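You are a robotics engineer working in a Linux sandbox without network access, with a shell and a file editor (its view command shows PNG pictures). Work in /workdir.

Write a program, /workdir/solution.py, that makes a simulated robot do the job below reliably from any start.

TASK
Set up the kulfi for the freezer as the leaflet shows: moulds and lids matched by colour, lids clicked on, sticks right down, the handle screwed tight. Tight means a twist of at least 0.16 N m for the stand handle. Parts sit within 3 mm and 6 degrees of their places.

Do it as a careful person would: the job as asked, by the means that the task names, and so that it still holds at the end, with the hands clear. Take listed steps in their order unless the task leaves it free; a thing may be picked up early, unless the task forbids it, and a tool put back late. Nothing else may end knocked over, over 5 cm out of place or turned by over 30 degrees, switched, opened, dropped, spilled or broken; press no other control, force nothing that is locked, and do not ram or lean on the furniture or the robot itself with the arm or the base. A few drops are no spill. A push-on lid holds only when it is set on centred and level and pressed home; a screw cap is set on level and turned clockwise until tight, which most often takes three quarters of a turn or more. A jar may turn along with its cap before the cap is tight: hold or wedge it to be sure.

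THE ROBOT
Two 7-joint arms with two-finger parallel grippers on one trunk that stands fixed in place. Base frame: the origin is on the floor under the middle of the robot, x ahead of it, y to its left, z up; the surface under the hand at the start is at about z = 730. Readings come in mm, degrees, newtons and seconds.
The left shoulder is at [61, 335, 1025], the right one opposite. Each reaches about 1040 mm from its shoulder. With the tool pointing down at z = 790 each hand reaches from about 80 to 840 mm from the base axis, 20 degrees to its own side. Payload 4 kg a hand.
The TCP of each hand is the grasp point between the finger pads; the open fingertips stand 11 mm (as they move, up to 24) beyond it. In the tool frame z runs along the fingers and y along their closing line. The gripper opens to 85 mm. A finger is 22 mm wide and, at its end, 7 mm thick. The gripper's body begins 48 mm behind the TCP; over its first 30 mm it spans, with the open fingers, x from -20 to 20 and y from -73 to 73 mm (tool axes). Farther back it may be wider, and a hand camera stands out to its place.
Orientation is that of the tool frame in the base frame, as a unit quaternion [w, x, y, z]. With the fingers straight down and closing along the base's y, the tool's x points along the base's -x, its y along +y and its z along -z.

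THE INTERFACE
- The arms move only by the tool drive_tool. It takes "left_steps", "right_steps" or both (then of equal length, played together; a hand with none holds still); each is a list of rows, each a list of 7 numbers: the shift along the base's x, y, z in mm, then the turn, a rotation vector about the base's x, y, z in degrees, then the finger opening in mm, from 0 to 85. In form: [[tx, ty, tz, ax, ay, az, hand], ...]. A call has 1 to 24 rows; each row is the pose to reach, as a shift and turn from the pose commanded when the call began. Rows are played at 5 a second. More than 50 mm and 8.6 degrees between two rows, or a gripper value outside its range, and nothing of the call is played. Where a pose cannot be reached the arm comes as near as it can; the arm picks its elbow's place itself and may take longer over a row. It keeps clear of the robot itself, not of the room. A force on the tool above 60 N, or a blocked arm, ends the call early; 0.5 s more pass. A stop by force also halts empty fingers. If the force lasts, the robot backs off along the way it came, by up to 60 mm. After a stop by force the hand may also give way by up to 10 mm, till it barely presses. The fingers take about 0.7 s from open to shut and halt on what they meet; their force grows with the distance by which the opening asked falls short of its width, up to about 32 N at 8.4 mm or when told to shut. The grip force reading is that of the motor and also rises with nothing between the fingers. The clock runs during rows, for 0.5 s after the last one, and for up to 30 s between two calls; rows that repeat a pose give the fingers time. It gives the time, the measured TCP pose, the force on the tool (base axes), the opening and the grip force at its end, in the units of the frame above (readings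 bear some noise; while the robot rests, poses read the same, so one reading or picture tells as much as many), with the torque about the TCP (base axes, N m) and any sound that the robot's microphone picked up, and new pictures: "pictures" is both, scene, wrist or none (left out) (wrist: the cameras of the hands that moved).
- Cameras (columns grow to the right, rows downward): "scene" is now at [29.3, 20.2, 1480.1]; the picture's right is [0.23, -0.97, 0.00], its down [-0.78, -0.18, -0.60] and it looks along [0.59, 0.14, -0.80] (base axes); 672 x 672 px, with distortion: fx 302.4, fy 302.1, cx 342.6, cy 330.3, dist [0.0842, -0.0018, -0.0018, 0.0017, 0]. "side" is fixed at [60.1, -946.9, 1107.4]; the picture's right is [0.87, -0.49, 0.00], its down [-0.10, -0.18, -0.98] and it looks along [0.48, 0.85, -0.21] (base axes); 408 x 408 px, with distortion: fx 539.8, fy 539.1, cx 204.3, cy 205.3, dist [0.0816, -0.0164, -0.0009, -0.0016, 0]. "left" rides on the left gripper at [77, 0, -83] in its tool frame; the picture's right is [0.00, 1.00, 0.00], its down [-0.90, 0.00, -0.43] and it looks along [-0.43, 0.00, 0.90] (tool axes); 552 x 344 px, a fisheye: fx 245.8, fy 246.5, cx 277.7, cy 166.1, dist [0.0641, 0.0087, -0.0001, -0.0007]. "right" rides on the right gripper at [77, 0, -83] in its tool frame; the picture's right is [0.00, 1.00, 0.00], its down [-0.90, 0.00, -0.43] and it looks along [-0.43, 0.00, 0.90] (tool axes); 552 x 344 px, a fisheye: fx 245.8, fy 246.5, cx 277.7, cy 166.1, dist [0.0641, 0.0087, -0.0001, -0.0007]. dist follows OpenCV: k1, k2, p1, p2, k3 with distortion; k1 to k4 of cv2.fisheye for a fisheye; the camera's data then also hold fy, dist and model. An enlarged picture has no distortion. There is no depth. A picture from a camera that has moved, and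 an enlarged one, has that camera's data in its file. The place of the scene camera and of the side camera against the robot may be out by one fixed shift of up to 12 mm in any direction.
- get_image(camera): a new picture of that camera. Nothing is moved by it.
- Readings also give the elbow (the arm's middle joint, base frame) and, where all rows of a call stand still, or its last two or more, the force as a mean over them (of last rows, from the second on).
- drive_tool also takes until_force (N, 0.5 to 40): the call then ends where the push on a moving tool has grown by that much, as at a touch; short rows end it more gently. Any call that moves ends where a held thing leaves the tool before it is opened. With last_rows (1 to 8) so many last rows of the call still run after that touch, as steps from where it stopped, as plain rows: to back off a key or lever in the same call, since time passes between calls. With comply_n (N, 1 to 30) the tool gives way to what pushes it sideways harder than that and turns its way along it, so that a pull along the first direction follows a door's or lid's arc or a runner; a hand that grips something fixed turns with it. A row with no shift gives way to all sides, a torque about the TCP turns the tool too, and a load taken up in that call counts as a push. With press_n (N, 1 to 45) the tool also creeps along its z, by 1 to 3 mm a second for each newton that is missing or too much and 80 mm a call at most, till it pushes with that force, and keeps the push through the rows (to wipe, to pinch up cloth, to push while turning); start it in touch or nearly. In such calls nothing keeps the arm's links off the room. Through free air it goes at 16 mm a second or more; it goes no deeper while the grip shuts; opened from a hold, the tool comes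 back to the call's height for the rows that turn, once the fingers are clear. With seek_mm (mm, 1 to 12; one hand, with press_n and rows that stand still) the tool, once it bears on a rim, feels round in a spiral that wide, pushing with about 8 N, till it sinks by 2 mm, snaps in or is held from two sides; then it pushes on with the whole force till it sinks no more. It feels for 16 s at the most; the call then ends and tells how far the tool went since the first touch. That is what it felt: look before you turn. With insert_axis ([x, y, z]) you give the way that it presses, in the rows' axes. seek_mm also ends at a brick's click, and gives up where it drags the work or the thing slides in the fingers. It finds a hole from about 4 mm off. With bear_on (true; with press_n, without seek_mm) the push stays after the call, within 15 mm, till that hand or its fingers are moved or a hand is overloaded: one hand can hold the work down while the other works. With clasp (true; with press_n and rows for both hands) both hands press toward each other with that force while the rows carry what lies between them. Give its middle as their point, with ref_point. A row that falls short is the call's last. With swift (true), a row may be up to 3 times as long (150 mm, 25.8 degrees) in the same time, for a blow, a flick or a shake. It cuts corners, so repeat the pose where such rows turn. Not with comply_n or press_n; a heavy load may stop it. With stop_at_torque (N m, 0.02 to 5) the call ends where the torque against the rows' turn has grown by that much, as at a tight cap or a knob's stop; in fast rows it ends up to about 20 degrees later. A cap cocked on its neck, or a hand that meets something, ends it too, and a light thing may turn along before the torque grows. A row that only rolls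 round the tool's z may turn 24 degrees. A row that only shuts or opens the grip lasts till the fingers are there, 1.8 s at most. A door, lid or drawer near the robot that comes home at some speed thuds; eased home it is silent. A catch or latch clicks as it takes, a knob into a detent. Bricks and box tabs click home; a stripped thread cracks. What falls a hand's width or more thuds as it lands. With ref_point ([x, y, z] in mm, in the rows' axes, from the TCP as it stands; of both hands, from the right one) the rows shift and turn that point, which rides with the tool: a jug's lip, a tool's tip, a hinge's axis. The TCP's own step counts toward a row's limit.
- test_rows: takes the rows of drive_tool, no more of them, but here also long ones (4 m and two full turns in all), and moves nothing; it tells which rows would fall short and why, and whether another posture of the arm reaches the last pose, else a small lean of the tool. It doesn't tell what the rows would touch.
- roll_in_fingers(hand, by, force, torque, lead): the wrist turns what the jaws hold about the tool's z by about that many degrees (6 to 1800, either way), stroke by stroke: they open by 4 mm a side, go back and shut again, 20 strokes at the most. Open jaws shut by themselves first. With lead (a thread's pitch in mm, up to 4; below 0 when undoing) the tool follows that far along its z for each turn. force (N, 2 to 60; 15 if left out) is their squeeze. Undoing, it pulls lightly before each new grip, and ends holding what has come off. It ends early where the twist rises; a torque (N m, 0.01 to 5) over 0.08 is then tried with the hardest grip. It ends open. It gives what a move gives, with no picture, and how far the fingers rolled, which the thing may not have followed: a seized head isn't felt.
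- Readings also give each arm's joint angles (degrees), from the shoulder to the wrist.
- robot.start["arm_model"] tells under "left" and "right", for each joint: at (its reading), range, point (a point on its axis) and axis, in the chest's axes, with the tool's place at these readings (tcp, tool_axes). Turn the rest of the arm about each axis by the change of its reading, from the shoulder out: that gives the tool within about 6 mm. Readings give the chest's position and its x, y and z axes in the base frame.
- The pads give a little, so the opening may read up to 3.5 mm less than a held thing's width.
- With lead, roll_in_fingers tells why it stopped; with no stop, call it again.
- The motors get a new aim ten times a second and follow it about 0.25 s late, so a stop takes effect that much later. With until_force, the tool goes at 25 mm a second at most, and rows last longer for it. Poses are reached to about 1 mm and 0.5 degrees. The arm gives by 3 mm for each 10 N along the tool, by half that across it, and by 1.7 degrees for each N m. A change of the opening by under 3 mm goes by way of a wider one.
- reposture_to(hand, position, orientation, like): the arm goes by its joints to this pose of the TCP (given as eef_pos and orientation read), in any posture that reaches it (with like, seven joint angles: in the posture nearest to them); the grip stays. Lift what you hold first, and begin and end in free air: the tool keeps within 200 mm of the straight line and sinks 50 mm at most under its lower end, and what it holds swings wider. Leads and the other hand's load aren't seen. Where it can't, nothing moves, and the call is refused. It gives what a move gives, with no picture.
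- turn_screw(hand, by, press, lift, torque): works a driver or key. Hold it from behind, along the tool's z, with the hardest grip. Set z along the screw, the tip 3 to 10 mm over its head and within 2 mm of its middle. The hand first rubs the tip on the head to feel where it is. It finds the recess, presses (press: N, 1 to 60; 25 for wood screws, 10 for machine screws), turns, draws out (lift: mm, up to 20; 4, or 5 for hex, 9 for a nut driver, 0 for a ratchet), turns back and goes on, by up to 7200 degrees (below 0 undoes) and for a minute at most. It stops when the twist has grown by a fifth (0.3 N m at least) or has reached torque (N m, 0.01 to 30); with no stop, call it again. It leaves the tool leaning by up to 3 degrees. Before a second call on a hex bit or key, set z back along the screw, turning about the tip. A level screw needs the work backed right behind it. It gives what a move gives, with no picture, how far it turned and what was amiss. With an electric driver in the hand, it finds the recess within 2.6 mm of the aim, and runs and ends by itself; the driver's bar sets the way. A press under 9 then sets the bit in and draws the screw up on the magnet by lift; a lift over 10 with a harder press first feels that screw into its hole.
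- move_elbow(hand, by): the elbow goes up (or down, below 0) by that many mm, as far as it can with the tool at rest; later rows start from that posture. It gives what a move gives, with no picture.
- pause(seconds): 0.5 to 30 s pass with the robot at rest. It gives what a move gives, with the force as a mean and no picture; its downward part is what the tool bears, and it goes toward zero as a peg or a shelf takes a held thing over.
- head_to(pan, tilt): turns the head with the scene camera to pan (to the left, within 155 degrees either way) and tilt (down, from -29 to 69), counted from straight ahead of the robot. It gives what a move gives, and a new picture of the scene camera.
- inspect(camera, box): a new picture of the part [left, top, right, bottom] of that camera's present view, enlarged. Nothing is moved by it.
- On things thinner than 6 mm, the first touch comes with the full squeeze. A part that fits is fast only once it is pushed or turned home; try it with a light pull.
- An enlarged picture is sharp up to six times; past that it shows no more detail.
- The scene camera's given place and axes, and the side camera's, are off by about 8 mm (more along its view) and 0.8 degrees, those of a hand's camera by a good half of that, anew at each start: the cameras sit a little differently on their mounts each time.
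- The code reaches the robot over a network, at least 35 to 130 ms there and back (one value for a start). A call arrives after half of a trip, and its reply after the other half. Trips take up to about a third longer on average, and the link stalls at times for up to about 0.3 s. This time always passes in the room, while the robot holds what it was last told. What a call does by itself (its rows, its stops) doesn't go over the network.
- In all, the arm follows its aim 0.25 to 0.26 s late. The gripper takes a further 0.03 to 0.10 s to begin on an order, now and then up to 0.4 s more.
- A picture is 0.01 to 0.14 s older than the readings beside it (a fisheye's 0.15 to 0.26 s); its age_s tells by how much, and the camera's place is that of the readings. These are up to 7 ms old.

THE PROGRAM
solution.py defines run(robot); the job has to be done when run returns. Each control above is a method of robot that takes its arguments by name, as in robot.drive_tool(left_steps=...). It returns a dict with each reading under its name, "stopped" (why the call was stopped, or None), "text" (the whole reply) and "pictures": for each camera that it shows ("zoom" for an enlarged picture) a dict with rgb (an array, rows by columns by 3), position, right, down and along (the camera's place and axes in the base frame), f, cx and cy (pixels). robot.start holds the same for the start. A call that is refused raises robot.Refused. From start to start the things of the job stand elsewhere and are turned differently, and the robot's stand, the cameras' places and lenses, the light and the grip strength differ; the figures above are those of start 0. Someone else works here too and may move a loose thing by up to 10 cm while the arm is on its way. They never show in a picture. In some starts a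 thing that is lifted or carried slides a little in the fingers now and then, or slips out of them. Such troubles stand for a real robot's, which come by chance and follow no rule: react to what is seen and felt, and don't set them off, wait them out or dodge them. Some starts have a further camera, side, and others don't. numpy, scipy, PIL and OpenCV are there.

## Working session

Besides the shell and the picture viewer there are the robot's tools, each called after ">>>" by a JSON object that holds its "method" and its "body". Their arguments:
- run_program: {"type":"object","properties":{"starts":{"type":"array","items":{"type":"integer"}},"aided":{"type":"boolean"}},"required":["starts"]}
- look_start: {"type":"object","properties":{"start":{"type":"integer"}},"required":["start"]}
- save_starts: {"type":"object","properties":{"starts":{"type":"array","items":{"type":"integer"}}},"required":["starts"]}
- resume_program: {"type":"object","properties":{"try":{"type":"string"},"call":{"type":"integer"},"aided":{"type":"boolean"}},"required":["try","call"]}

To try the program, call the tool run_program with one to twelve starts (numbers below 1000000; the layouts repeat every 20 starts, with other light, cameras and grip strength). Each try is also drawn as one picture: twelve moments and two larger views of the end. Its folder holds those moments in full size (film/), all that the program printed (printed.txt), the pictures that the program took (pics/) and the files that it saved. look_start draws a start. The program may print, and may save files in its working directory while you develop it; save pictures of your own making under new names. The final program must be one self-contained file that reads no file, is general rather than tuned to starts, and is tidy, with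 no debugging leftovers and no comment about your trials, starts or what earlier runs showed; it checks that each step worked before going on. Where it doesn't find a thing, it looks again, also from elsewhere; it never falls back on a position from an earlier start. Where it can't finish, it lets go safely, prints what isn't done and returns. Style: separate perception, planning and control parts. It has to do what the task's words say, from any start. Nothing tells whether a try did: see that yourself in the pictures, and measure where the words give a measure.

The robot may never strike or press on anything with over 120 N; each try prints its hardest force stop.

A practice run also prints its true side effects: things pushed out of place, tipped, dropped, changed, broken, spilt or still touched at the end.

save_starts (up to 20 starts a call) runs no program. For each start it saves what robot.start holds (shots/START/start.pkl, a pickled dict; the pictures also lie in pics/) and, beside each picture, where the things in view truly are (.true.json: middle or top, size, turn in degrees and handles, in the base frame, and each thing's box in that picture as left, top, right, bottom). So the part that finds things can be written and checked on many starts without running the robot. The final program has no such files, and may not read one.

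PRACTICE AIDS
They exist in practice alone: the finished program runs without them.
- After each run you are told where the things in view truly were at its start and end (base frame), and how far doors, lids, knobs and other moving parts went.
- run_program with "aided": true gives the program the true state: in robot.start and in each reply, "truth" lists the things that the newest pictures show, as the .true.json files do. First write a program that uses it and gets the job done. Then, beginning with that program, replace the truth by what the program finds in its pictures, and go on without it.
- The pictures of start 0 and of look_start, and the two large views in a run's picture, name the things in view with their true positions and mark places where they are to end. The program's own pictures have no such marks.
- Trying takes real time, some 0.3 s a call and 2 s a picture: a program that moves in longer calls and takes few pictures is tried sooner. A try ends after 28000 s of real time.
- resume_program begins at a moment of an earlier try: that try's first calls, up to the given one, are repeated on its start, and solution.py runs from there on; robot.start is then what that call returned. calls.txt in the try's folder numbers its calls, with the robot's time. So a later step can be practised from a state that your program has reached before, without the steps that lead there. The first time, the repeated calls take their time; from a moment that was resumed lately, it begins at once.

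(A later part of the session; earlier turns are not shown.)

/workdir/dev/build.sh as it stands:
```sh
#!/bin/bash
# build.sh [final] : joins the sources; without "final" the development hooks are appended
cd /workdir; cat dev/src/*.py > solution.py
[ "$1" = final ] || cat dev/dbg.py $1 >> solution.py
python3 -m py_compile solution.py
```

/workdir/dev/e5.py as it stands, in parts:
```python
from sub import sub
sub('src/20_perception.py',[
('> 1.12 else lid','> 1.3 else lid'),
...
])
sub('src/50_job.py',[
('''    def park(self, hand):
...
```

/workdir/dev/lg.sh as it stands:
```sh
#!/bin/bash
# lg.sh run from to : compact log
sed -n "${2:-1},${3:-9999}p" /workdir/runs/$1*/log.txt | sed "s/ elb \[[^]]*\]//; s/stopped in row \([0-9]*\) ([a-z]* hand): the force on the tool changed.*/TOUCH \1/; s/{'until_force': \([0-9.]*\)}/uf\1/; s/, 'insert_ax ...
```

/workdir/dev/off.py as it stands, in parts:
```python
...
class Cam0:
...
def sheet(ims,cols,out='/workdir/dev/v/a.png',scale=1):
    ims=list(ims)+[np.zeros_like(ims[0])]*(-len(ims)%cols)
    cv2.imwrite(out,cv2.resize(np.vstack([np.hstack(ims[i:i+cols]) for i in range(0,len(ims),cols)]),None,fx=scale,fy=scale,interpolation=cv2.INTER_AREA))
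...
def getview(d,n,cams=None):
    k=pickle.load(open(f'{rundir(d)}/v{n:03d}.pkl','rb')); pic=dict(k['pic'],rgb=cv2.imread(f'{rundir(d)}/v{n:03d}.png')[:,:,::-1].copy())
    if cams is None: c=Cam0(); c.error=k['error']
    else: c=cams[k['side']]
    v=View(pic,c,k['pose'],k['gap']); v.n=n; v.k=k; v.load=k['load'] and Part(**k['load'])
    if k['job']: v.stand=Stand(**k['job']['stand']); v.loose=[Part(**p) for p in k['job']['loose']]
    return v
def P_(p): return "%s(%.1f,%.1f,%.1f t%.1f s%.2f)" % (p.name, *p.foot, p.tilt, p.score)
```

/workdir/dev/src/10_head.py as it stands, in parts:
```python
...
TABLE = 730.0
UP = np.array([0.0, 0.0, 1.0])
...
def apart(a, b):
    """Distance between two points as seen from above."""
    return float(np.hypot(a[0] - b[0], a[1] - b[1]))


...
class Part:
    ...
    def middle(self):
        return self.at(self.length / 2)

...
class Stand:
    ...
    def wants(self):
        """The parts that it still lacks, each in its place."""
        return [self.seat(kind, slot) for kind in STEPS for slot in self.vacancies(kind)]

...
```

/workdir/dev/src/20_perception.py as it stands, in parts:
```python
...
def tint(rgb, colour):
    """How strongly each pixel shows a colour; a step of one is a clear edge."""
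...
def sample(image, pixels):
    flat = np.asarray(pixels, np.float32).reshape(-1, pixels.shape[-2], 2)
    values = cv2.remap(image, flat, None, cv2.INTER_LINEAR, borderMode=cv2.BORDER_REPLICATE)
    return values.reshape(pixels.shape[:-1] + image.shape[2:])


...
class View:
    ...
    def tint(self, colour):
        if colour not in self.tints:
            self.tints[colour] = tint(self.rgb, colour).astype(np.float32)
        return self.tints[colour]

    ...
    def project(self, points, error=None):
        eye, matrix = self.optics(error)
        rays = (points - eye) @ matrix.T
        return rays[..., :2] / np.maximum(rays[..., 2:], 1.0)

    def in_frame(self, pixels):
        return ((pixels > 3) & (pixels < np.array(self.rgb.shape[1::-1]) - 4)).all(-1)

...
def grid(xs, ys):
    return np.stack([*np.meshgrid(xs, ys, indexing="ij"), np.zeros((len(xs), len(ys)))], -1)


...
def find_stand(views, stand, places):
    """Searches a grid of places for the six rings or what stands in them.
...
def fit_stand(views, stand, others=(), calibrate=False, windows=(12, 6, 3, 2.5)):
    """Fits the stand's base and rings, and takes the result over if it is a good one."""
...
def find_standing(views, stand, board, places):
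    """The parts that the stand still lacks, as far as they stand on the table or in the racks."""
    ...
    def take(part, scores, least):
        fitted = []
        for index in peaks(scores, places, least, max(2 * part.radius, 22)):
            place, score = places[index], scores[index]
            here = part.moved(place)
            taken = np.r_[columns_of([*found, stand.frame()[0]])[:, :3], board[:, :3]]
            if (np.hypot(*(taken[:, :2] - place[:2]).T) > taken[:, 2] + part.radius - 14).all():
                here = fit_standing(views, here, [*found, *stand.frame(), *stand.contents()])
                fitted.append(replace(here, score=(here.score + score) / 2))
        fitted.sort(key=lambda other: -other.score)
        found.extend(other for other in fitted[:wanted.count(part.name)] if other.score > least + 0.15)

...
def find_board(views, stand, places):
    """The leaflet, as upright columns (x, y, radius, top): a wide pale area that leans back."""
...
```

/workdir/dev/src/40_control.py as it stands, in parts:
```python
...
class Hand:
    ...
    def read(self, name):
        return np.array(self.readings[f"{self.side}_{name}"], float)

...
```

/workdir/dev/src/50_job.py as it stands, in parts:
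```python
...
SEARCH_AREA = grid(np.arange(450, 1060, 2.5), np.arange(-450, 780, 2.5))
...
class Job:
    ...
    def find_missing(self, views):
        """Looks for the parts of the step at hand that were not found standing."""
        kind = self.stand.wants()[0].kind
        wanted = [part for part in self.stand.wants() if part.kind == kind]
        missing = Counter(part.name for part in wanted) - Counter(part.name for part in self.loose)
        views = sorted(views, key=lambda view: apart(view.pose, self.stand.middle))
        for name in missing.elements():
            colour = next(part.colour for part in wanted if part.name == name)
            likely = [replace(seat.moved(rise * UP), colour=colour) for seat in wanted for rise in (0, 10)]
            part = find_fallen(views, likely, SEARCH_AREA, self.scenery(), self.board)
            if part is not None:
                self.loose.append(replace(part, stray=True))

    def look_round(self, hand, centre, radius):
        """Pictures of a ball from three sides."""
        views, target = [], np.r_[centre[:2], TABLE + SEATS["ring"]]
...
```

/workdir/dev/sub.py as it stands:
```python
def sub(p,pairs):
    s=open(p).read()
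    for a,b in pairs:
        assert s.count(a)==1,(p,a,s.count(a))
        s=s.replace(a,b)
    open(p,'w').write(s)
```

```bash
cd /workdir/dev; ls ../runs | tail; for s in 5 16; do echo == $s; grep -n "<< survey\|DROP\|FALLEN\|!!\|examine" ../runs/027_start$s*/log.txt | cut -c1-600 | tail -22; done; cat t14.py t15.py
```

```text
024_start27
024_start28
025_start28
025_start29
025_start30
025_start31
026_start2
026_start9
027_start16
027_start5
== 5
34:  66.7 << survey stand [696.72  81.74 730.  ] 85.8 board 285 green lid(668.3,-226.1,730.4 t0.0 s0.96) green lid(924.4,-172.1,729.7 t0.0 s0.94) orange lid(835.0,-77.5,730.0 t0.0 s0.95) orange lid(650.2,-141.8,730.2 t0.0 s0.93) pink lid(666.6,-68.4,730.1 t0.0 s0.96) pink lid(763.1,-65.0,730.0 t0.0 s0.94) green mould(739.0,379.0,729.1 t0.0 s0.91) green mould(548.4,299.2,733.6 t0.0 s0.83) orange mould(554.7,221.1,734.0 t0.0 s0.92) orange mould(644.4,228.1,734.2 t0.0 s0.86) pink mould(599.3,461.7,729.7 t0.0 s0.89) pink mould(736.4,498.4,730.0 t0.0 s0.89) handle(540.2,4.3,735.1 t0.2 s0.87) stick(
107: 168.3    DROP orange lid(623.2,27.4,892.0 t50.3 s1.00)
131: 196.7 << survey stand [696.69  81.49 730.  ] 85.8 board 285 green lid(668.3,-226.3,730.3 t0.0 s0.96) green lid(924.0,-172.3,729.8 t0.0 s0.94) orange lid(835.0,-77.7,730.1 t0.0 s0.95) orange lid(591.1,-102.1,730.6 t0.0 s0.76) pink lid(666.6,-68.6,730.1 t0.0 s0.94) pink lid(763.1,-65.1,730.1 t0.0 s0.94) green mould(548.6,299.0,734.0 t0.0 s0.85) orange mould(644.5,228.0,734.1 t0.0 s0.86) pink mould(736.5,498.2,730.5 t0.0 s0.89) pink mould(599.4,461.6,729.7 t0.0 s0.89) handle(540.3,3.8,735.5 t0.0 s0.86) stick(544.6,-217.2,735.6 t2.2 s0.88) stick(544.6,-180.8,735.5 t2.2 s0.85) stick(543.4,-145
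132: 196.7 >> examine orange lid(591.1,-102.1,730.6 t0.0 s0.76)
139: 239.1    FALLEN [24, 25, 26] ('orange lid(591.6,-102.5,749.4 t179.2 s0.93)', array([ 591.5, -102.6,  739.9]), array([-0.01, -0.01, -1.  ])) 5 s
140: 239.1 << examine orange lid(591.6,-102.5,749.4 t179.2 s0.93) mid [ 591.46 -102.6   739.9 ] axis [-0.01 -0.01 -1.  ]
200: 312.6    DROP green lid(675.6,-150.5,872.6 t0.2 s0.99)
223: 339.5 << survey stand [696.69  81.64 730.  ] 85.8 board 285 green lid(676.2,-146.8,730.1 t0.0 s0.94) green lid(924.3,-172.1,729.8 t0.0 s0.93) orange lid(835.0,-77.5,730.1 t0.0 s0.96) pink lid(666.6,-68.5,730.2 t0.0 s0.95) pink lid(763.1,-65.0,730.1 t0.0 s0.94) green mould(548.7,298.9,734.6 t0.0 s0.87) orange mould(644.5,227.8,734.3 t0.0 s0.87) pink mould(736.4,498.0,730.5 t0.0 s0.90) pink mould(599.5,461.2,730.1 t0.0 s0.89) handle(540.1,4.2,735.3 t0.1 s0.86) stick(544.1,-217.4,735.4 t2.3 s0.88) stick(544.0,-181.1,735.2 t2.2 s0.88) stick(543.2,-145.2,735.1 t2.1 s0.85) stick(541.9,-109.8,73
224: 339.5 >> examine green lid(676.2,-146.8,730.1 t0.0 s0.94)
231: 382.4 << examine green lid(676.1,-146.8,730.7 t0.0 s0.88) mid [ 676.12 -146.78  740.15] axis [0. 0. 1.]
278: 428.1    DROP stick(597.9,7.0,873.1 t1.7 s1.00)
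302: 455.4 << survey stand [696.69  81.68 730.  ] 85.8 board 284 green lid(924.2,-172.1,729.8 t0.0 s0.94) orange lid(834.9,-77.5,730.2 t0.0 s0.95) pink lid(666.5,-68.5,730.3 t0.0 s0.94) pink lid(763.0,-65.0,730.2 t0.0 s0.94) green mould(548.7,299.2,734.7 t0.0 s0.85) orange mould(644.5,228.0,734.1 t0.0 s0.84) pink mould(599.5,461.5,730.4 t0.0 s0.90) pink mould(736.4,498.1,730.9 t0.0 s0.89) handle(540.5,4.2,735.3 t0.2 s0.84) stick(544.4,-217.0,735.7 t2.3 s0.89) stick(544.1,-181.0,735.3 t2.3 s0.88) stick(543.2,-145.2,735.3 t2.2 s0.83) stick(541.5,-74.0,734.8 t2.2 s0.83) stick(542.2,-110.0,735.4 t
303: 455.4 >> examine stick(997.9,164.2,735.0 t1.3 s0.60)
305: 488.5 !! examine Trouble the stick cannot be made out
323: 508.9 << survey stand [696.76  81.52 730.  ] 85.8 board 275 green lid(924.3,-172.4,730.0 t0.0 s0.89) orange lid(835.1,-77.5,730.2 t0.0 s0.92) pink lid(763.2,-65.1,730.2 t0.0 s0.92) pink lid(666.7,-68.6,730.3 t0.0 s0.91) green mould(548.4,298.7,733.5 t0.0 s0.85) orange mould(644.5,227.9,734.5 t0.0 s0.87) pink mould(736.5,498.0,730.1 t0.0 s0.92) pink mould(599.2,461.4,729.8 t0.0 s0.90) handle(540.3,4.5,734.9 t0.2 s0.92) stick(542.4,-110.0,735.2 t2.3 s0.88) stick(544.5,-217.0,735.4 t2.3 s0.86) stick(544.0,-180.6,735.6 t2.6 s0.85) stick(543.4,-144.9,735.3 t2.5 s0.84) stick(540.9,-75.2,735.2 t
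324: 508.9 >> examine stick(817.4,242.2,735.3 t3.3 s0.62)
332: 555.4    FALLEN [54, 55, 56] None 15 s
333: 555.4 !! examine Trouble the stick cannot be made out
353: 596.0 << survey stand [696.82  82.07 730.  ] 85.8 board 284 green lid(924.4,-171.8,729.5 t0.0 s0.94) orange lid(835.1,-77.1,729.8 t0.0 s0.92) pink lid(666.7,-68.2,730.0 t0.0 s0.95) pink lid(763.2,-64.6,729.8 t0.0 s0.95) green mould(548.7,299.1,733.9 t0.0 s0.87) orange mould(644.6,228.2,735.2 t0.0 s0.84) pink mould(599.5,461.2,730.4 t0.0 s0.89) pink mould(736.5,498.1,729.1 t0.0 s0.87) handle(540.7,4.3,734.4 t0.2 s0.88) stick(544.5,-216.4,735.3 t2.4 s0.86) stick(541.2,-73.6,734.7 t2.3 s0.82) stick(542.8,-182.1,735.5 t2.4 s0.81) stick(541.5,-109.3,734.6 t2.4 s0.80) stick(542.6,-145.6,734.4 t
354: 596.0 >> examine stick(811.1,371.3,735.0 t2.6 s0.56)
362: 642.4    FALLEN [63, 64, 65] None 14 s
363: 642.4 !! examine Trouble the stick cannot be made out
== 16
304: 510.4 !! examine Trouble the stick cannot be made out
322: 531.5 << survey stand [605.33 244.14 730.  ] 4.8 board 274 green lid(936.7,-56.7,730.3 t0.0 s0.76) orange lid(641.5,1.8,730.8 t0.0 s0.95) pink lid(673.2,96.9,730.2 t0.0 s0.91) pink lid(758.5,92.8,730.4 t0.0 s0.91) green mould(541.4,489.9,733.3 t0.0 s0.84) orange mould(626.3,405.7,735.1 t0.0 s0.85) pink mould(676.2,634.7,730.8 t0.0 s0.88) pink mould(547.1,567.2,735.2 t0.0 s0.85) handle(536.2,113.4,733.6 t0.3 s0.88) stick(544.2,-72.6,735.3 t3.1 s0.83) stick(538.7,34.8,734.9 t3.0 s0.78) stick(537.3,71.7,734.8 t3.4 s0.75) stick(543.2,-37.6,735.1 t2.5 s0.73) stick(540.6,-2.1,734.8 t2.3 s0.71) 
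323: 531.5 >> examine stick(809.9,229.6,735.2 t1.4 s0.62)
331: 578.5    FALLEN [54, 55, 56] None 15 s
332: 578.5 !! examine Trouble the stick cannot be made out
352: 619.9    FALLEN [58, 59, 57, 62, 61, 60] ('stick(587.0,-19.3,734.2 t89.8 s0.88)', array([639.4, -53.4, 734.5]), array([ 0.84, -0.55,  0.  ])) 144 s
353: 619.9 << survey stand [605.1  244.42 730.  ] 4.7 board 276 green lid(936.3,-56.4,730.2 t0.0 s0.95) orange lid(641.1,2.2,730.5 t0.0 s0.96) pink lid(757.9,93.1,730.6 t0.0 s0.94) pink lid(672.7,97.1,730.5 t0.0 s0.91) green mould(542.1,488.8,735.3 t0.0 s0.87) pink mould(676.3,633.3,732.7 t0.0 s0.88) pink mould(547.3,566.8,733.5 t0.0 s0.77) handle(536.5,113.8,734.7 t0.3 s0.90) stick(536.2,69.8,734.9 t3.0 s0.87) stick(543.0,-36.0,734.5 t2.6 s0.81) stick(542.1,-71.3,734.9 t3.7 s0.80) stick(539.4,-3.7,734.4 t2.5 s0.79) stick(538.0,33.0,734.9 t2.6 s0.78) stick(587.0,-19.3,734.2 t89.8 s0.88)
354: 619.9 >> examine stick(587.0,-19.3,734.2 t89.8 s0.88)
361: 663.3    FALLEN [63, 64, 65] ('stick(587.2,-19.3,732.9 t89.9 s0.95)', array([639.5, -53.5, 733.1]), array([ 0.84, -0.55,  0.  ])) 18 s
362: 663.3 << examine stick(587.2,-19.3,732.9 t89.9 s0.95) mid [639.47 -53.47 733.1 ] axis [ 0.84 -0.55  0.  ]
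427: 753.4    DROP stick(597.1,132.0,872.2 t2.1 s1.00)
451: 781.4 << survey stand [604.99 244.24 730.  ] 4.7 board 274 green lid(936.6,-56.6,730.0 t0.0 s0.94) orange lid(641.2,1.9,730.1 t0.0 s0.94) pink lid(758.1,92.9,730.1 t0.0 s0.95) pink lid(673.0,97.4,730.0 t0.0 s0.95) green mould(541.2,489.7,733.0 t0.0 s0.86) orange mould(626.2,405.8,735.0 t0.0 s0.79) pink mould(547.0,566.8,735.4 t0.0 s0.87) pink mould(675.9,633.8,732.2 t0.0 s0.85) handle(539.2,114.3,734.5 t0.6 s0.84) stick(543.0,-72.6,734.7 t3.1 s0.87) stick(543.6,-36.2,734.6 t3.0 s0.84) stick(541.2,36.4,734.7 t3.3 s0.76) stick(542.1,0.3,735.0 t3.2 s0.71) stick(972.3,158.5,735.1 t1.6 s0.58)
452: 781.4 >> examine stick(972.3,158.5,735.1 t1.6 s0.58)
454: 815.0 !! examine Trouble the stick cannot be made out
472: 836.4 << survey stand [605.3  244.24 730.  ] 4.8 board 264 green lid(936.9,-56.8,730.2 t0.0 s0.76) orange lid(641.7,1.9,730.7 t0.0 s0.93) pink lid(758.7,93.0,730.1 t0.0 s0.93) pink lid(673.6,97.5,730.1 t0.0 s0.90) green mould(541.5,489.7,733.5 t0.0 s0.86) orange mould(626.2,405.8,734.9 t0.0 s0.84) pink mould(547.1,567.4,734.6 t0.0 s0.85) pink mould(676.3,635.0,729.8 t0.0 s0.84) handle(538.9,114.4,733.4 t0.6 s0.86) stick(544.6,-71.9,735.4 t3.3 s0.86) stick(543.6,-36.7,735.1 t3.0 s0.75) stick(540.7,36.0,734.9 t3.3 s0.75) stick(542.0,-1.0,734.8 t2.6 s0.73) stick(810.3,228.9,735.1 t1.1 s0.61)
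473: 836.4 >> examine stick(810.3,228.9,735.1 t1.1 s0.61)
481: 883.0    FALLEN [83, 84, 85] None 17 s
482: 883.0 !! examine Trouble the stick cannot be made out
502: 926.2 << survey stand [605.1  244.39 730.  ] 4.7 board 274 green lid(936.4,-56.5,730.2 t0.0 s0.94) orange lid(641.3,2.3,730.3 t0.0 s0.94) pink lid(758.0,93.1,730.6 t0.0 s0.93) pink lid(673.1,97.6,730.6 t0.0 s0.91) green mould(542.0,488.9,735.4 t0.0 s0.88) orange mould(626.3,405.7,735.3 t0.0 s0.76) pink mould(676.0,633.5,732.8 t0.0 s0.88) handle(538.8,114.4,734.6 t0.2 s0.90) stick(539.9,33.8,734.8 t2.6 s0.82) stick(542.4,-71.0,734.9 t3.7 s0.82) stick(544.3,-35.9,734.3 t2.7 s0.80) stick(541.4,-0.4,734.5 t3.1 s0.79) stick(555.0,487.8,735.3 t3.4 s0.61)
503: 926.2 >> examine stick(555.0,487.8,735.3 t3.4 s0.61)
511: 972.4    FALLEN [92, 93, 94] None 18 s
512: 972.4 !! examine Trouble the stick cannot be made out
exec(open('off.py').read())
for run,ns in (('026_start2',(31,32,33)),('026_start9',(43,44,45))):
    vs=[getview(run,n) for n in ns]; v=vs[0]
    known=[*v.stand.frame(),*v.stand.contents(),*v.loose]
    for p in v.loose:
        if p.kind!='lid' or not all(w.in_frame(w.project(p.middle)) for w in vs): continue
        others=[o for o in known if o is not p]
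        a=fit_standing(vs,p,others); b=fit_loosely(vs,p,others)
        if p.stray: b=find_fallen(vs,[p],grid(p.foot[0]+np.arange(-80,81,2.5),p.foot[1]+np.arange(-80,81,2.5)),others,v.k['job']['board'])
        lid=b if b.axis[2]>0 else b.reversed()
        circle = np.array([bearing(angle) for angle in range(0, 360, 10)]) @ lid.axes.T
        rim, hollow = (np.array([sample(view.rgb, view.project(lid.at(11) + radius * circle)).mean(1) for view in vs]) for radius in (22.5, 18.5))
        print(run,P_(p),p.stray,'\n  ',P_(a),P_(b),np.median(rim/(hollow+1)),P_(right_way_round(vs,b,others)))
exec(open('off.py').read())
sh={'left':np.array([61,335,1025.]),'right':np.array([61,-335,1025.])}
for kind,h,angs in (('stick',55,(-120,-90,-60,60,90,120)),('lid',5.5,(-170,-140,140,170))):
  for a in angs:
    for lean in (10,30,50):
        p=Part(kind,'straw',np.zeros(3)); pose=np.array([0,0,h,0,a,0.]); pose=backed(pose,12); load=in_tool(p,pose)
        g,yaw=plan_meeting('left',load,lean); held=load.moved(g[:3],tool_axes(g)); t=grip_pose(held,yaw,lean); t2=hover_pose(held,yaw,lean,130)
        print(kind,a,lean,g.round(),t.round(),'stretch',round(stretch(sh['left'],g)),round(stretch(sh['right'],t)),'bend',round(wrist_bend(sh['left'],g)),round(wrist_bend(sh['right'],t)),round(wrist_bend(sh['right'],t2)),'perp %.2f'%(tool_axes(g)[:,1]@tool_axes(t)[:,1]))
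```

```bash
cd /workdir/dev; cat > /tmp/p.py <<'EOF'
from sub import sub
sub('src/20_perception.py',[("""            if (np.hypot(*(taken[:, :2] - place[:2]).T) > taken[:, 2] + part.radius - 14).all():
""","""            if (np.hypot(*(taken[:, :2] - place[:2]).T) > taken[:, 2] + max(part.radius - 14, 4)).all():
""")])
sub('src/50_job.py',[('''        """Looks for the parts of the step at hand that were not found standing."""
        kind = self.stand.wants()[0].kind
        wanted = [part for part in self.stand.wants() if part.kind == kind]
''','''        """Looks for the parts of the step at hand that were not clearly seen to stand."""
        kind = self.stand.wants()[0].kind
        wanted = [part for part in self.stand.wants() if part.kind == kind]
        doubtful = [part for part in self.loose if part.kind == kind and part.stray and part.score < 0.7]
        self.loose = [part for part in self.loose if part not in doubtful]
'''),
("""            if part is not None:
                self.loose.append(replace(part, stray=True))
""","""            if part is not None:
                self.loose.append(replace(part, stray=True))
            else:
                self.loose += [other for other in doubtful if other.name == name and other not in self.loose][:1]
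""")])
EOF
python3 /tmp/p.py
cat > t16.py <<'EOF'
exec(open('off.py').read())
run,a=sys.argv[1],int(sys.argv[2])
vs=[getview(run,n) for n in range(a,a+6)]; v=vs[0]
class J(Job):
    def __init__(s): pass
j=J(); j.stand=v.stand; t=time.time()
find_stand(vs,j.stand,SEARCH_AREA); fit_stand(vs,j.stand,windows=(5,3,2.5)); j.board=find_board(vs,j.stand,SEARCH_AREA)
w=j.stand.wants; j.stand.wants=lambda: sorted(w(),key=lambda p:p.kind!='stick')
j.loose=find_standing(vs,j.stand,j.board,SEARCH_AREA)
for part in j.loose: part.stray = all(other.stray or apart(other.foot, part.foot) > 6 for other in v.loose)
print(run,a,[P_(p)+'*'*p.stray for p in j.loose if p.kind in('stick','handle')])
j.find_missing(vs)
print('   ->',[(P_(p),p.middle.round()) for p in j.loose if p.stray],round(time.time()-t))
EOF
nproc; for x in "027_start5 42" "027_start5 48" "027_start5 57" "027_start16 42" "027_start16 71" "027_start16 77" "027_start16 86"; do echo $x; done | OMP_NUM_THREADS=1 xargs -P 4 -L1 python3 t16.py
```

```text
2
027_start5 57 ['handle(540.7,4.3,734.4 t0.2 s0.88)', 'stick(544.5,-216.4,735.3 t2.4 s0.86)', 'stick(541.2,-73.6,734.7 t2.3 s0.82)', 'stick(542.8,-182.1,735.5 t2.4 s0.81)', 'stick(541.5,-109.3,734.6 t2.4 s0.80)', 'stick(542.6,-145.6,734.4 t2.2 s0.79)', 'stick(811.1,371.3,735.0 t2.6 s0.56)*']
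   -> [('stick(811.1,371.3,735.0 t2.6 s0.56)', array([809., 373., 797.]))] 146
027_start5 48 ['handle(540.3,4.5,734.9 t0.2 s0.92)', 'stick(542.4,-110.0,735.2 t2.3 s0.88)', 'stick(544.5,-217.0,735.4 t2.3 s0.86)', 'stick(544.0,-180.6,735.6 t2.6 s0.85)', 'stick(543.4,-144.9,735.3 t2.5 s0.84)', 'stick(540.9,-75.2,735.2 t2.4 s0.81)', 'stick(817.4,242.2,735.3 t3.3 s0.62)*']
   -> [('stick(817.4,242.2,735.3 t3.3 s0.62)', array([816., 239., 798.]))] 148
027_start16 42 ['handle(537.2,114.1,734.6 t0.8 s0.82)', 'stick(543.4,-36.8,734.5 t2.5 s0.87)', 'stick(543.1,-73.2,734.9 t2.6 s0.85)', 'stick(537.9,72.0,734.5 t3.1 s0.81)', 'stick(539.6,35.7,734.7 t2.8 s0.74)', 'stick(540.0,-0.7,735.2 t3.1 s0.68)', 'stick(993.0,152.7,735.0 t1.3 s0.56)*']
   -> [('orange lid(641.4,2.1,730.4 t0.0 s0.95)', array([641.,   2., 740.])), ('stick(993.0,152.7,735.0 t1.3 s0.56)', array([994., 154., 798.]))] 158
027_start5 42 ['handle(540.5,4.2,735.3 t0.2 s0.84)', 'stick(544.4,-217.0,735.7 t2.3 s0.89)', 'stick(544.1,-181.0,735.3 t2.3 s0.88)', 'stick(543.2,-145.2,735.3 t2.2 s0.83)', 'stick(541.5,-74.0,734.8 t2.2 s0.83)', 'stick(542.2,-110.0,735.4 t2.2 s0.82)', 'stick(997.9,164.2,735.0 t1.3 s0.60)*']
   -> [('stick(997.9,164.2,735.0 t1.3 s0.60)', array([999., 163., 798.]))] 163
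027_start16 77 ['handle(538.9,114.4,733.4 t0.6 s0.86)', 'stick(544.6,-71.9,735.4 t3.3 s0.86)', 'stick(543.6,-36.7,735.1 t3.0 s0.75)', 'stick(540.7,36.0,734.9 t3.3 s0.75)', 'stick(542.0,-1.0,734.8 t2.6 s0.73)', 'stick(810.3,228.9,735.1 t1.1 s0.61)*']
   -> [('orange lid(641.7,1.9,730.7 t0.0 s0.93)', array([642.,   2., 740.])), ('orange mould(626.2,405.8,734.9 t0.0 s0.84)', array([626., 406., 779.])), ('stick(810.3,228.9,735.1 t1.1 s0.61)', array([811., 228., 798.]))] 108
027_start16 71 ['handle(539.2,114.3,734.5 t0.6 s0.84)', 'stick(543.0,-72.6,734.7 t3.1 s0.87)', 'stick(543.6,-36.2,734.6 t3.0 s0.84)', 'stick(541.2,36.4,734.7 t3.3 s0.76)', 'stick(542.1,0.3,735.0 t3.2 s0.71)', 'stick(972.3,158.5,735.1 t1.6 s0.58)*']
   -> [('orange lid(641.2,1.9,730.1 t0.0 s0.94)', array([641.,   2., 740.])), ('orange mould(626.2,405.8,735.0 t0.0 s0.79)', array([626., 406., 779.])), ('stick(972.3,158.5,735.1 t1.6 s0.58)', array([973., 157., 798.]))] 117
027_start16 86 ['handle(538.8,114.4,734.6 t0.2 s0.90)', 'stick(539.9,33.8,734.8 t2.6 s0.82)', 'stick(542.4,-71.0,734.9 t3.7 s0.82)', 'stick(544.3,-35.9,734.3 t2.7 s0.80)', 'stick(541.4,-0.4,734.5 t3.1 s0.79)', 'stick(555.0,487.8,735.3 t3.4 s0.61)*']
   -> [('orange lid(641.3,2.3,730.3 t0.0 s0.94)', array([641.,   2., 740.])), ('orange mould(626.3,405.7,735.3 t0.0 s0.76)', array([626., 406., 779.])), ('stick(555.0,487.8,735.3 t3.4 s0.61)', array([559., 488., 798.]))] 107Traceback (most recent call last):
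  File "/tmp/p.py", line 1, in <module>
    from sub import sub
ModuleNotFoundError: No module named 'sub'
```

```bash
cd /workdir/dev; PYTHONPATH=. python3 /tmp/p.py && for x in "027_start5 42" "027_start5 48" "027_start5 57" "027_start16 42" "027_start16 71" "027_start16 77" "027_start16 86"; do echo $x; done | OMP_NUM_THREADS=1 timeout 570 xargs -P 2 -L1 python3 t16.py | grep -e '->' -e '\*' | sed 's/.*\(stick([^)]*)\*\).*/\1/'
```

```text
   -> [('stick(613.7,20.1,733.0 t89.8 s0.89)', array([666., -14., 733.]))] 128
stick(997.9,164.2,735.0 t1.3 s0.60)*
   -> [('stick(718.0,-48.1,733.9 t90.4 s0.89)', array([666., -14., 733.]))] 172
stick(811.1,371.3,735.0 t2.6 s0.56)*
   -> [('stick(613.7,20.9,731.8 t89.3 s0.84)', array([666., -13., 733.]))] 194
stick(993.0,152.7,735.0 t1.3 s0.56)*
   -> [('orange lid(641.4,2.1,730.4 t0.0 s0.95)', array([641.,   2., 740.])), ('stick(587.3,-19.5,734.5 t89.7 s0.87)', array([640., -54., 735.]))] 171
   -> [('orange lid(641.7,1.9,730.7 t0.0 s0.93)', array([642.,   2., 740.])), ('orange mould(626.2,405.8,734.9 t0.0 s0.84)', array([626., 406., 779.])), ('stick(591.2,81.2,734.3 t89.5 s0.88)', array([640.,  42., 735.]))] 183
stick(972.3,158.5,735.1 t1.6 s0.58)*
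   -> [('orange lid(641.2,1.9,730.1 t0.0 s0.94)', array([641.,   2., 740.])), ('orange mould(626.2,405.8,735.0 t0.0 s0.79)', array([626., 406., 779.])), ('stick(590.9,81.1,733.8 t89.7 s0.89)', array([639.,  42., 734.]))] 231
```

```bash
cd /workdir/dev; pkill -f t16.py; ./build.sh && python3 sim1.py 2>&1 | tail -3; ./build.sh; wc -l ../solution.py
```

```text
   [ 528.  129. 1060.    0.   -0.    0.] [-28.21  -0.   117.29] [ 0.26 -0.   -0.97]
Done.
257 1882
1773 ../solution.py
```

>>> {"method": "run_program", "body": {"starts": [31,32], "aided": true}}

```text
start 31: the program ran to its end; ended at 877 s after 374 calls; force stops 0; side effects: none; picture: runs/028_start31/film.png
truly, at the start (base frame, mm): kulfi stand middle [715.0, 136.0, 764.0], turned -99.0 degrees; green kulfi mould middle [761.0, 325.0, 774.0], turned -143.0 degrees; kulfi stick middle [551.0, -15.0, 798.0], turned -84.0 degrees; orange kulfi mould middle [529.0, 289.0, 779.0], turned -92.0 degrees; kulfi stick middle [554.0, -51.0, 798.0], turned -84.0 degrees; pink kulfi mould middle [534.0, 445.0, 779.0], turned -92.0 degrees; kulfi stick middle [558.0, -87.0, 798.0], turned -84.0 degrees; green kulfi mould middle [531.0, 367.0, 779.0], turned -92.0 degrees; kulfi stick middle [562.0, -123.0, 798.0], turned -84.0 degrees; orange kulfi mould middle [619.0, 286.0, 779.0], turned -92.0 degrees; kulfi stick middle [566.0, -158.0, 798.0], turned -84.0 degrees; pink kulfi mould middle [710.0, 419.0, 774.0], turned 122.0 degrees; kulfi stick middle [570.0, -194.0, 798.0], turned -84.0 degrees; green mould lid middle [679.0, -185.0, 739.0], turned -100.0 degrees; orange mould lid middle [659.0, -89.0, 739.0], turned 174.0 degrees; pink mould lid middle [774.0, -18.0, 739.0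], turned 167.0 degrees
truly, at the end (base frame, mm): kulfi stand middle [716.0, 137.0, 764.0], turned -100.0 degrees; green kulfi mould middle [706.0, 74.0, 779.0], turned -133.0 degrees; kulfi stick middle [727.0, 199.0, 822.0], turned -60.0 degrees; orange kulfi mould middle [764.0, 97.0, 779.0], turned -114.0 degrees; kulfi stick middle [657.0, 114.0, 822.0], turned -36.0 degrees; pink kulfi mould middle [658.0, 115.0, 779.0], turned -166.0 degrees; kulfi stick middle [666.0, 177.0, 822.0], turned -49.0 degrees; green kulfi mould middle [727.0, 199.0, 779.0], turned -139.0 degrees; kulfi stick middle [706.0, 73.0, 822.0], turned -54.0 degrees; orange kulfi mould middle [667.0, 177.0, 779.0], turned -102.0 degrees; kulfi stick middle [775.0, 158.0, 822.0], turned -44.0 degrees; pink kulfi mould middle [775.0, 158.0, 779.0], turned 100.0 degrees; kulfi stick middle [764.0, 97.0, 822.0], turned -57.0 degrees; green mould lid middle [706.0, 74.0, 823.0], turned -91.0 degrees; orange mould lid middle [764.0, 97.0, 823.0], turned -159.0 degrees; pink mould lid middle [775.0, 158.0, 823.0], turned 149.0 degrees
Mishap: the green mould slipped out of the left hand
Done.

start 32: the program ran to its end; ended at 738 s after 327 calls; force stops 0; side effects: none; picture: runs/028_start32/film.png
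truly, at the start (base frame, mm): kulfi stand middle [690.0, 140.0, 764.0], turned -90.0 degrees; green kulfi mould middle [720.0, 399.0, 774.0], turned 142.0 degrees; kulfi stick middle [556.0, -6.0, 798.0], turned -90.0 degrees; orange kulfi mould middle [560.0, 290.0, 779.0], turned -90.0 degrees; kulfi stick middle [556.0, -42.0, 798.0], turned -90.0 degrees; pink kulfi mould middle [555.0, 485.0, 774.0], turned 64.0 degrees; kulfi stick middle [556.0, -78.0, 798.0], turned -90.0 degrees; green kulfi mould middle [522.0, 373.0, 774.0], turned -26.0 degrees; kulfi stick middle [556.0, -114.0, 798.0], turned -90.0 degrees; orange kulfi mould middle [752.0, 274.0, 774.0], turned 67.0 degrees; kulfi stick middle [556.0, -150.0, 798.0], turned -90.0 degrees; pink kulfi mould middle [715.0, 468.0, 774.0], turned 3.0 degrees; kulfi stick middle [556.0, -186.0, 798.0], turned -90.0 degrees; green mould lid middle [703.0, -183.0, 739.0], turned 168.0 degrees; orange mould lid middle [643.0, -91.0, 739.0], turned -168.0 degrees; pink mould lid middle [726.0, -22.0, 739.0], turned 168.0 degrees
truly, at the end (base frame, mm): kulfi stand middle [691.0, 139.0, 764.0], turned -91.0 degrees; green kulfi mould middle [690.0, 76.0, 779.0], turned 94.0 degrees; kulfi stick middle [635.0, 171.0, 822.0], turned -53.0 degrees; orange kulfi mould middle [636.0, 171.0, 779.0], turned -100.0 degrees; kulfi stick middle [637.0, 110.0, 822.0], turned -64.0 degrees; pink kulfi mould middle [746.0, 169.0, 779.0], turned 1.0 degrees; kulfi stick middle [691.0, 201.0, 822.0], turned -23.0 degrees; green kulfi mould middle [691.0, 202.0, 779.0], turned -43.0 degrees; kulfi stick middle [745.0, 169.0, 822.0], turned -42.0 degrees; orange kulfi mould middle [746.0, 107.0, 779.0], turned 57.0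 degrees; kulfi stick middle [689.0, 76.0, 822.0], turned -24.0 degrees; pink kulfi mould middle [638.0, 109.0, 779.0], turned -91.0 degrees; kulfi stick middle [746.0, 107.0, 822.0], turned -63.0 degrees; green mould lid middle [690.0, 76.0, 823.0], turned 177.0 degrees; orange mould lid middle [746.0, 107.0, 823.0], turned -137.0 degrees; pink mould lid middle [638.0, 109.0, 823.0], turned 164.0 degrees
Done.
```

```bash
cd /workdir/dev; W=260 ./lg.sh 028_start31 | grep -n "!!\|FALLEN\|RESCUE\|examine\|TRUTH.*green mould" | head -20; ls ../runs/028_start31 | head -5
```

```text
2: 0.0 TRUTH call 1 stand(715,136,764 y-99 t0) green mould(761,325,774 y-143 t0) stick(551,-15,798 y-84 t2) orange mould(529,289,779 y-92 t0) stick(554,-51,798 y-84 t2) pink mould(534,445,779 y-92 t0) stick(558,-87,798 y-84 t2) green mould(531,367,779 y-92 t0) s
44: 110.5 TRUTH call 34 green mould(760,327,810 y-143 t0)
49: 112.3 TRUTH call 35 green mould(781,304,747 y-144 t85)
51: 114.6 !! sight Trouble the green mould slipped out of the left hand
52: 114.6 !! put_in Trouble the green mould slipped out of the left hand
73: 140.6 FALLEN [16, 19, 15, 18, 14, 17] ('green mould(755.0,342.5,745.2 t86.7 s0.95)', array([779.8, 306.3, 747.8]), array([ 0.56, -0.82, 0.06])) 26 s
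75: 140.6 >> examine green mould(755.0,342.5,745.2 t86.7 s0.95)
83: 186.6 FALLEN [20, 21, 22] ('green mould(755.3,341.8,743.2 t85.2 s0.78)', array([779.8, 305.5, 746.9]), array([ 0.56, -0.83, 0.08])) 3 s
84: 186.6 << examine green mould(755.3,341.8,743.2 t85.2 s0.78) mid [779.8 305.48 746.85] axis [ 0.56 -0.83 0.08]
85: 186.6 RESCUE ('left', 'h', 40, 'open', 48, array([775.9, 311.2, 757.5, -56. , 14.8, -0. ]), 'cost', np.float64(1.5), 'axis(tool)', array([0.98, 0. , 0.17]), 'slot', 3, 'lean', 20) 1 s
91: 198.4 TRUTH call 63 green mould(781,304,777 y-144 t85)
95: 200.0 TRUTH call 64 green mould(594,32,944 y-170 t51)
108: 221.6 TRUTH call 73 green mould(514,-130,1018 y-164 t21)
113: 224.7 TRUTH call 74 green mould(668,49,903 y-133 t0)
120: 227.9 TRUTH call 76 green mould(704,76,853 y-133 t0)
122: 231.3 TRUTH call 77 green mould(705,74,835 y-133 t0)
124: 232.9 TRUTH call 78 green mould(706,73,779 y-133 t0)
199: 306.5 TRUTH call 110 green mould(532,368,815 y-92 t0)
204: 308.3 TRUTH call 111 green mould(681,208,903 y-138 t0)
211: 312.0 TRUTH call 113 green mould(726,198,852 y-138 t0)
calls.txt
film
film.png
log.txt
pics
```

View /workdir/runs/028_start31/film.png

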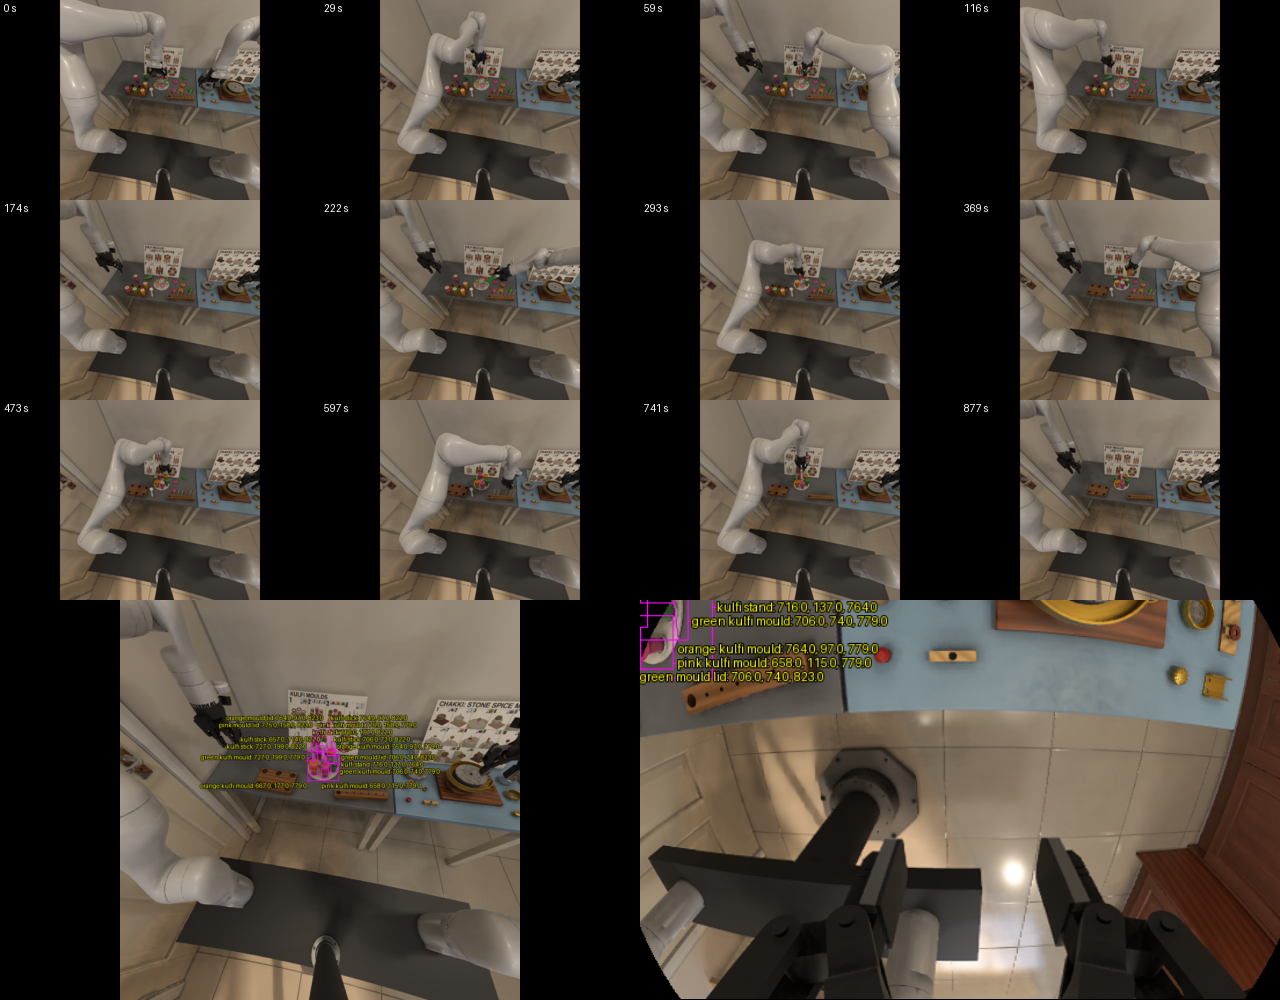

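```bash
cd /workdir/dev; cat > t17.py <<'EOF'
exec(open('off.py').read())
import os
ims=[]; seen=set()
places=grid(np.arange(470,800,2.5),np.arange(-300,640,2.5))
for d in sorted(glob.glob('/workdir/runs/0*_start*'))[::-1]:
    r=os.path.basename(d); s=int(r.split('start')[1])
    if s in seen or not os.path.exists(d+'/v012.pkl'): continue
    try: vs=[getview(r,n) for n in (1,2,3,7,8,9)]
    except Exception as e: continue
    seen.add(s); cols=[]
    for v in vs:
        px=v.project(places+TABLE*UP); cols.append(np.where(v.in_frame(px)[...,None],sample(v.rgb,px),np.nan))
    im=np.nan_to_num(np.nanmedian(cols,0))[::-1,::-1,::-1].astype(np.uint8).copy()
    cv2.putText(im,r,(4,12),0,0.45,(255,255,255)); ims.append(im)
sheet(ims[:18],3)
print(len(ims))
EOF
python3 t17.py 2>&1 | tail -1
```

```text
14
```

View /workdir/dev/v/a.png

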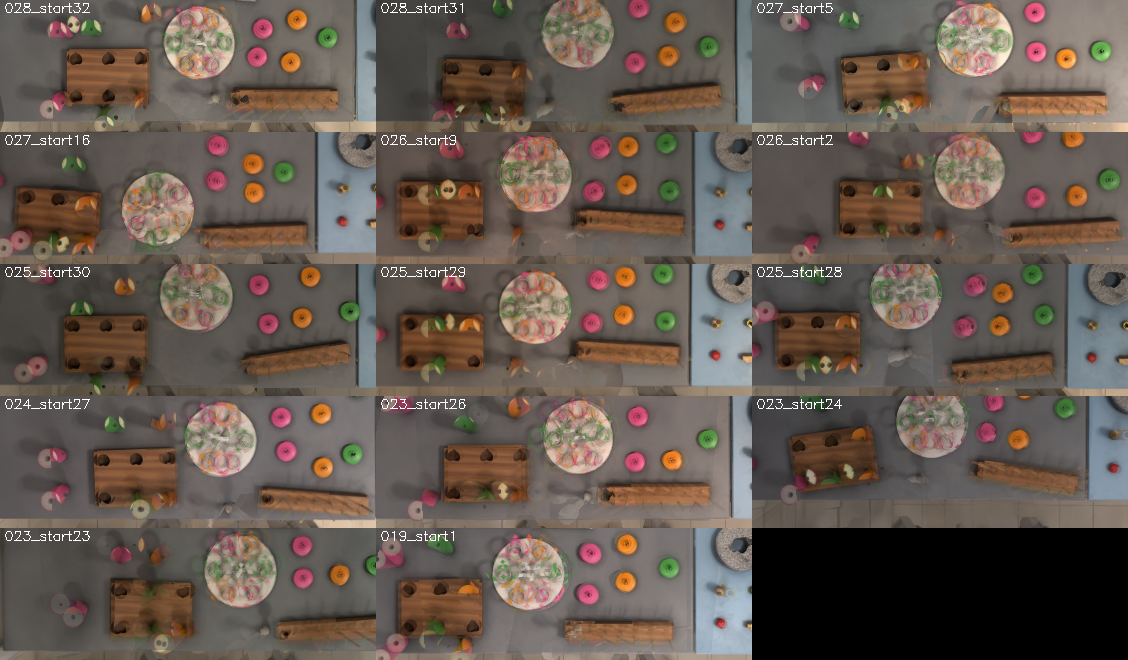

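```bash
cd /workdir/dev; sed -n 236,262p src/20_perception.py; cat > t18.py <<'EOF'
exec(open('off.py').read())
import os
ims=[]; seen=set()
places=grid(np.arange(450,800,2.5),np.arange(-350,640,2.5))
for d in sorted(glob.glob('/workdir/runs/0*_start*'))[::-1]:
    r=os.path.basename(d); s=int(r.split('start')[1])
    if s in seen or not os.path.exists(d+'/v012.pkl'): continue
    try:
        e=getview(r,12).k['job']['errors']; vs=[getview(r,14)]; e=vs[0].k['job']['errors']; cams={}
        for k in e: cams[k]=Cam0(); cams[k].error=e[k]
        vs=[getview(r,n,cams) for n in (1,2,3,7,8,9)]
    except Exception as ex: continue
    seen.add(s); cols=[]
    for v in vs:
        px=v.project(places+(TABLE+30)*UP); cols.append(np.where(v.in_frame(px),np.clip(sample(v.tint('orange'),px),0,1),np.nan))
    w=np.nan_to_num(np.nanmean(cols,0)); m=cv2.morphologyEx((w>0.6).astype(np.uint8),cv2.MORPH_OPEN,np.ones((9,9)))
    cs=sorted(cv2.findContours(m,0,1)[0],key=cv2.contourArea)[::-1][:2]
    print(r,[np.round(np.sort(cv2.minAreaRect(c)[1])*2.5) for c in cs])
    im=cv2.cvtColor((w[::-1,::-1]*255).astype(np.uint8),8); cv2.putText(im,r,(4,12),0,0.45,(0,255,255)); ims.append(im)
sheet(ims[:12],3)
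EOF
python3 -W ignore t18.py 2>&1 | tail -15
```

```text
def grid(xs, ys):
    return np.stack([*np.meshgrid(xs, ys, indexing="ij"), np.zeros((len(xs), len(ys)))], -1)


def score_map(views, part, places, floor=-np.inf, tile_size=50):
    """How well the part would explain the pictures at each place of a grid."""
    total, weight = np.zeros(places.shape[:2]), np.full(places.shape[:2], 0.2)
    step = places[1, 0, 0] - places[0, 0, 0]
    size = int(tile_size / step)
    for i in range(0, places.shape[0], size):
        for j in range(0, places.shape[1], size):
            tile = np.s_[i:i + size, j:j + size]
            middle = places[tile].mean((0, 1))
            shifts = (places[tile] - middle).reshape(-1, 3)
            here = part.moved(middle)
            for view in views:
                if view.in_frame(view.project(here.at(0.8 * part.length))):
                    scores = scan(view, here, shifts, min(step, 2.6), floor=floor)
                    if np.isfinite(scores[0]):
                        total[tile] += scores.reshape(total[tile].shape)
                        weight[tile] += 1
    return total / weight


def peaks(scores, places, least, spacing):
028_start32 [array([138., 202.]), array([ 50., 262.])]
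028_start31 [array([171., 210.]), array([ 53., 264.])]
027_start5 [array([135., 203.]), array([ 52., 233.])]
027_start16 [array([149., 211.]), array([ 53., 238.])]
026_start9 [array([142., 212.]), array([ 50., 275.])]
026_start2 [array([135., 202.]), array([ 53., 262.])]
025_start30 [array([195., 205.]), array([ 53., 235.])]
025_start29 [array([138., 212.]), array([ 52., 265.])]
025_start28 [array([138., 200.]), array([ 52., 263.])]
024_start27 [array([134., 202.]), array([ 50., 260.])]
023_start26 [array([130., 205.]), array([ 48., 262.])]
023_start24 [array([136., 201.]), array([ 49., 263.])]
023_start23 [array([135., 212.]), array([ 53., 260.])]
019_start1 [array([174., 203.]), array([ 49., 231.])]
```

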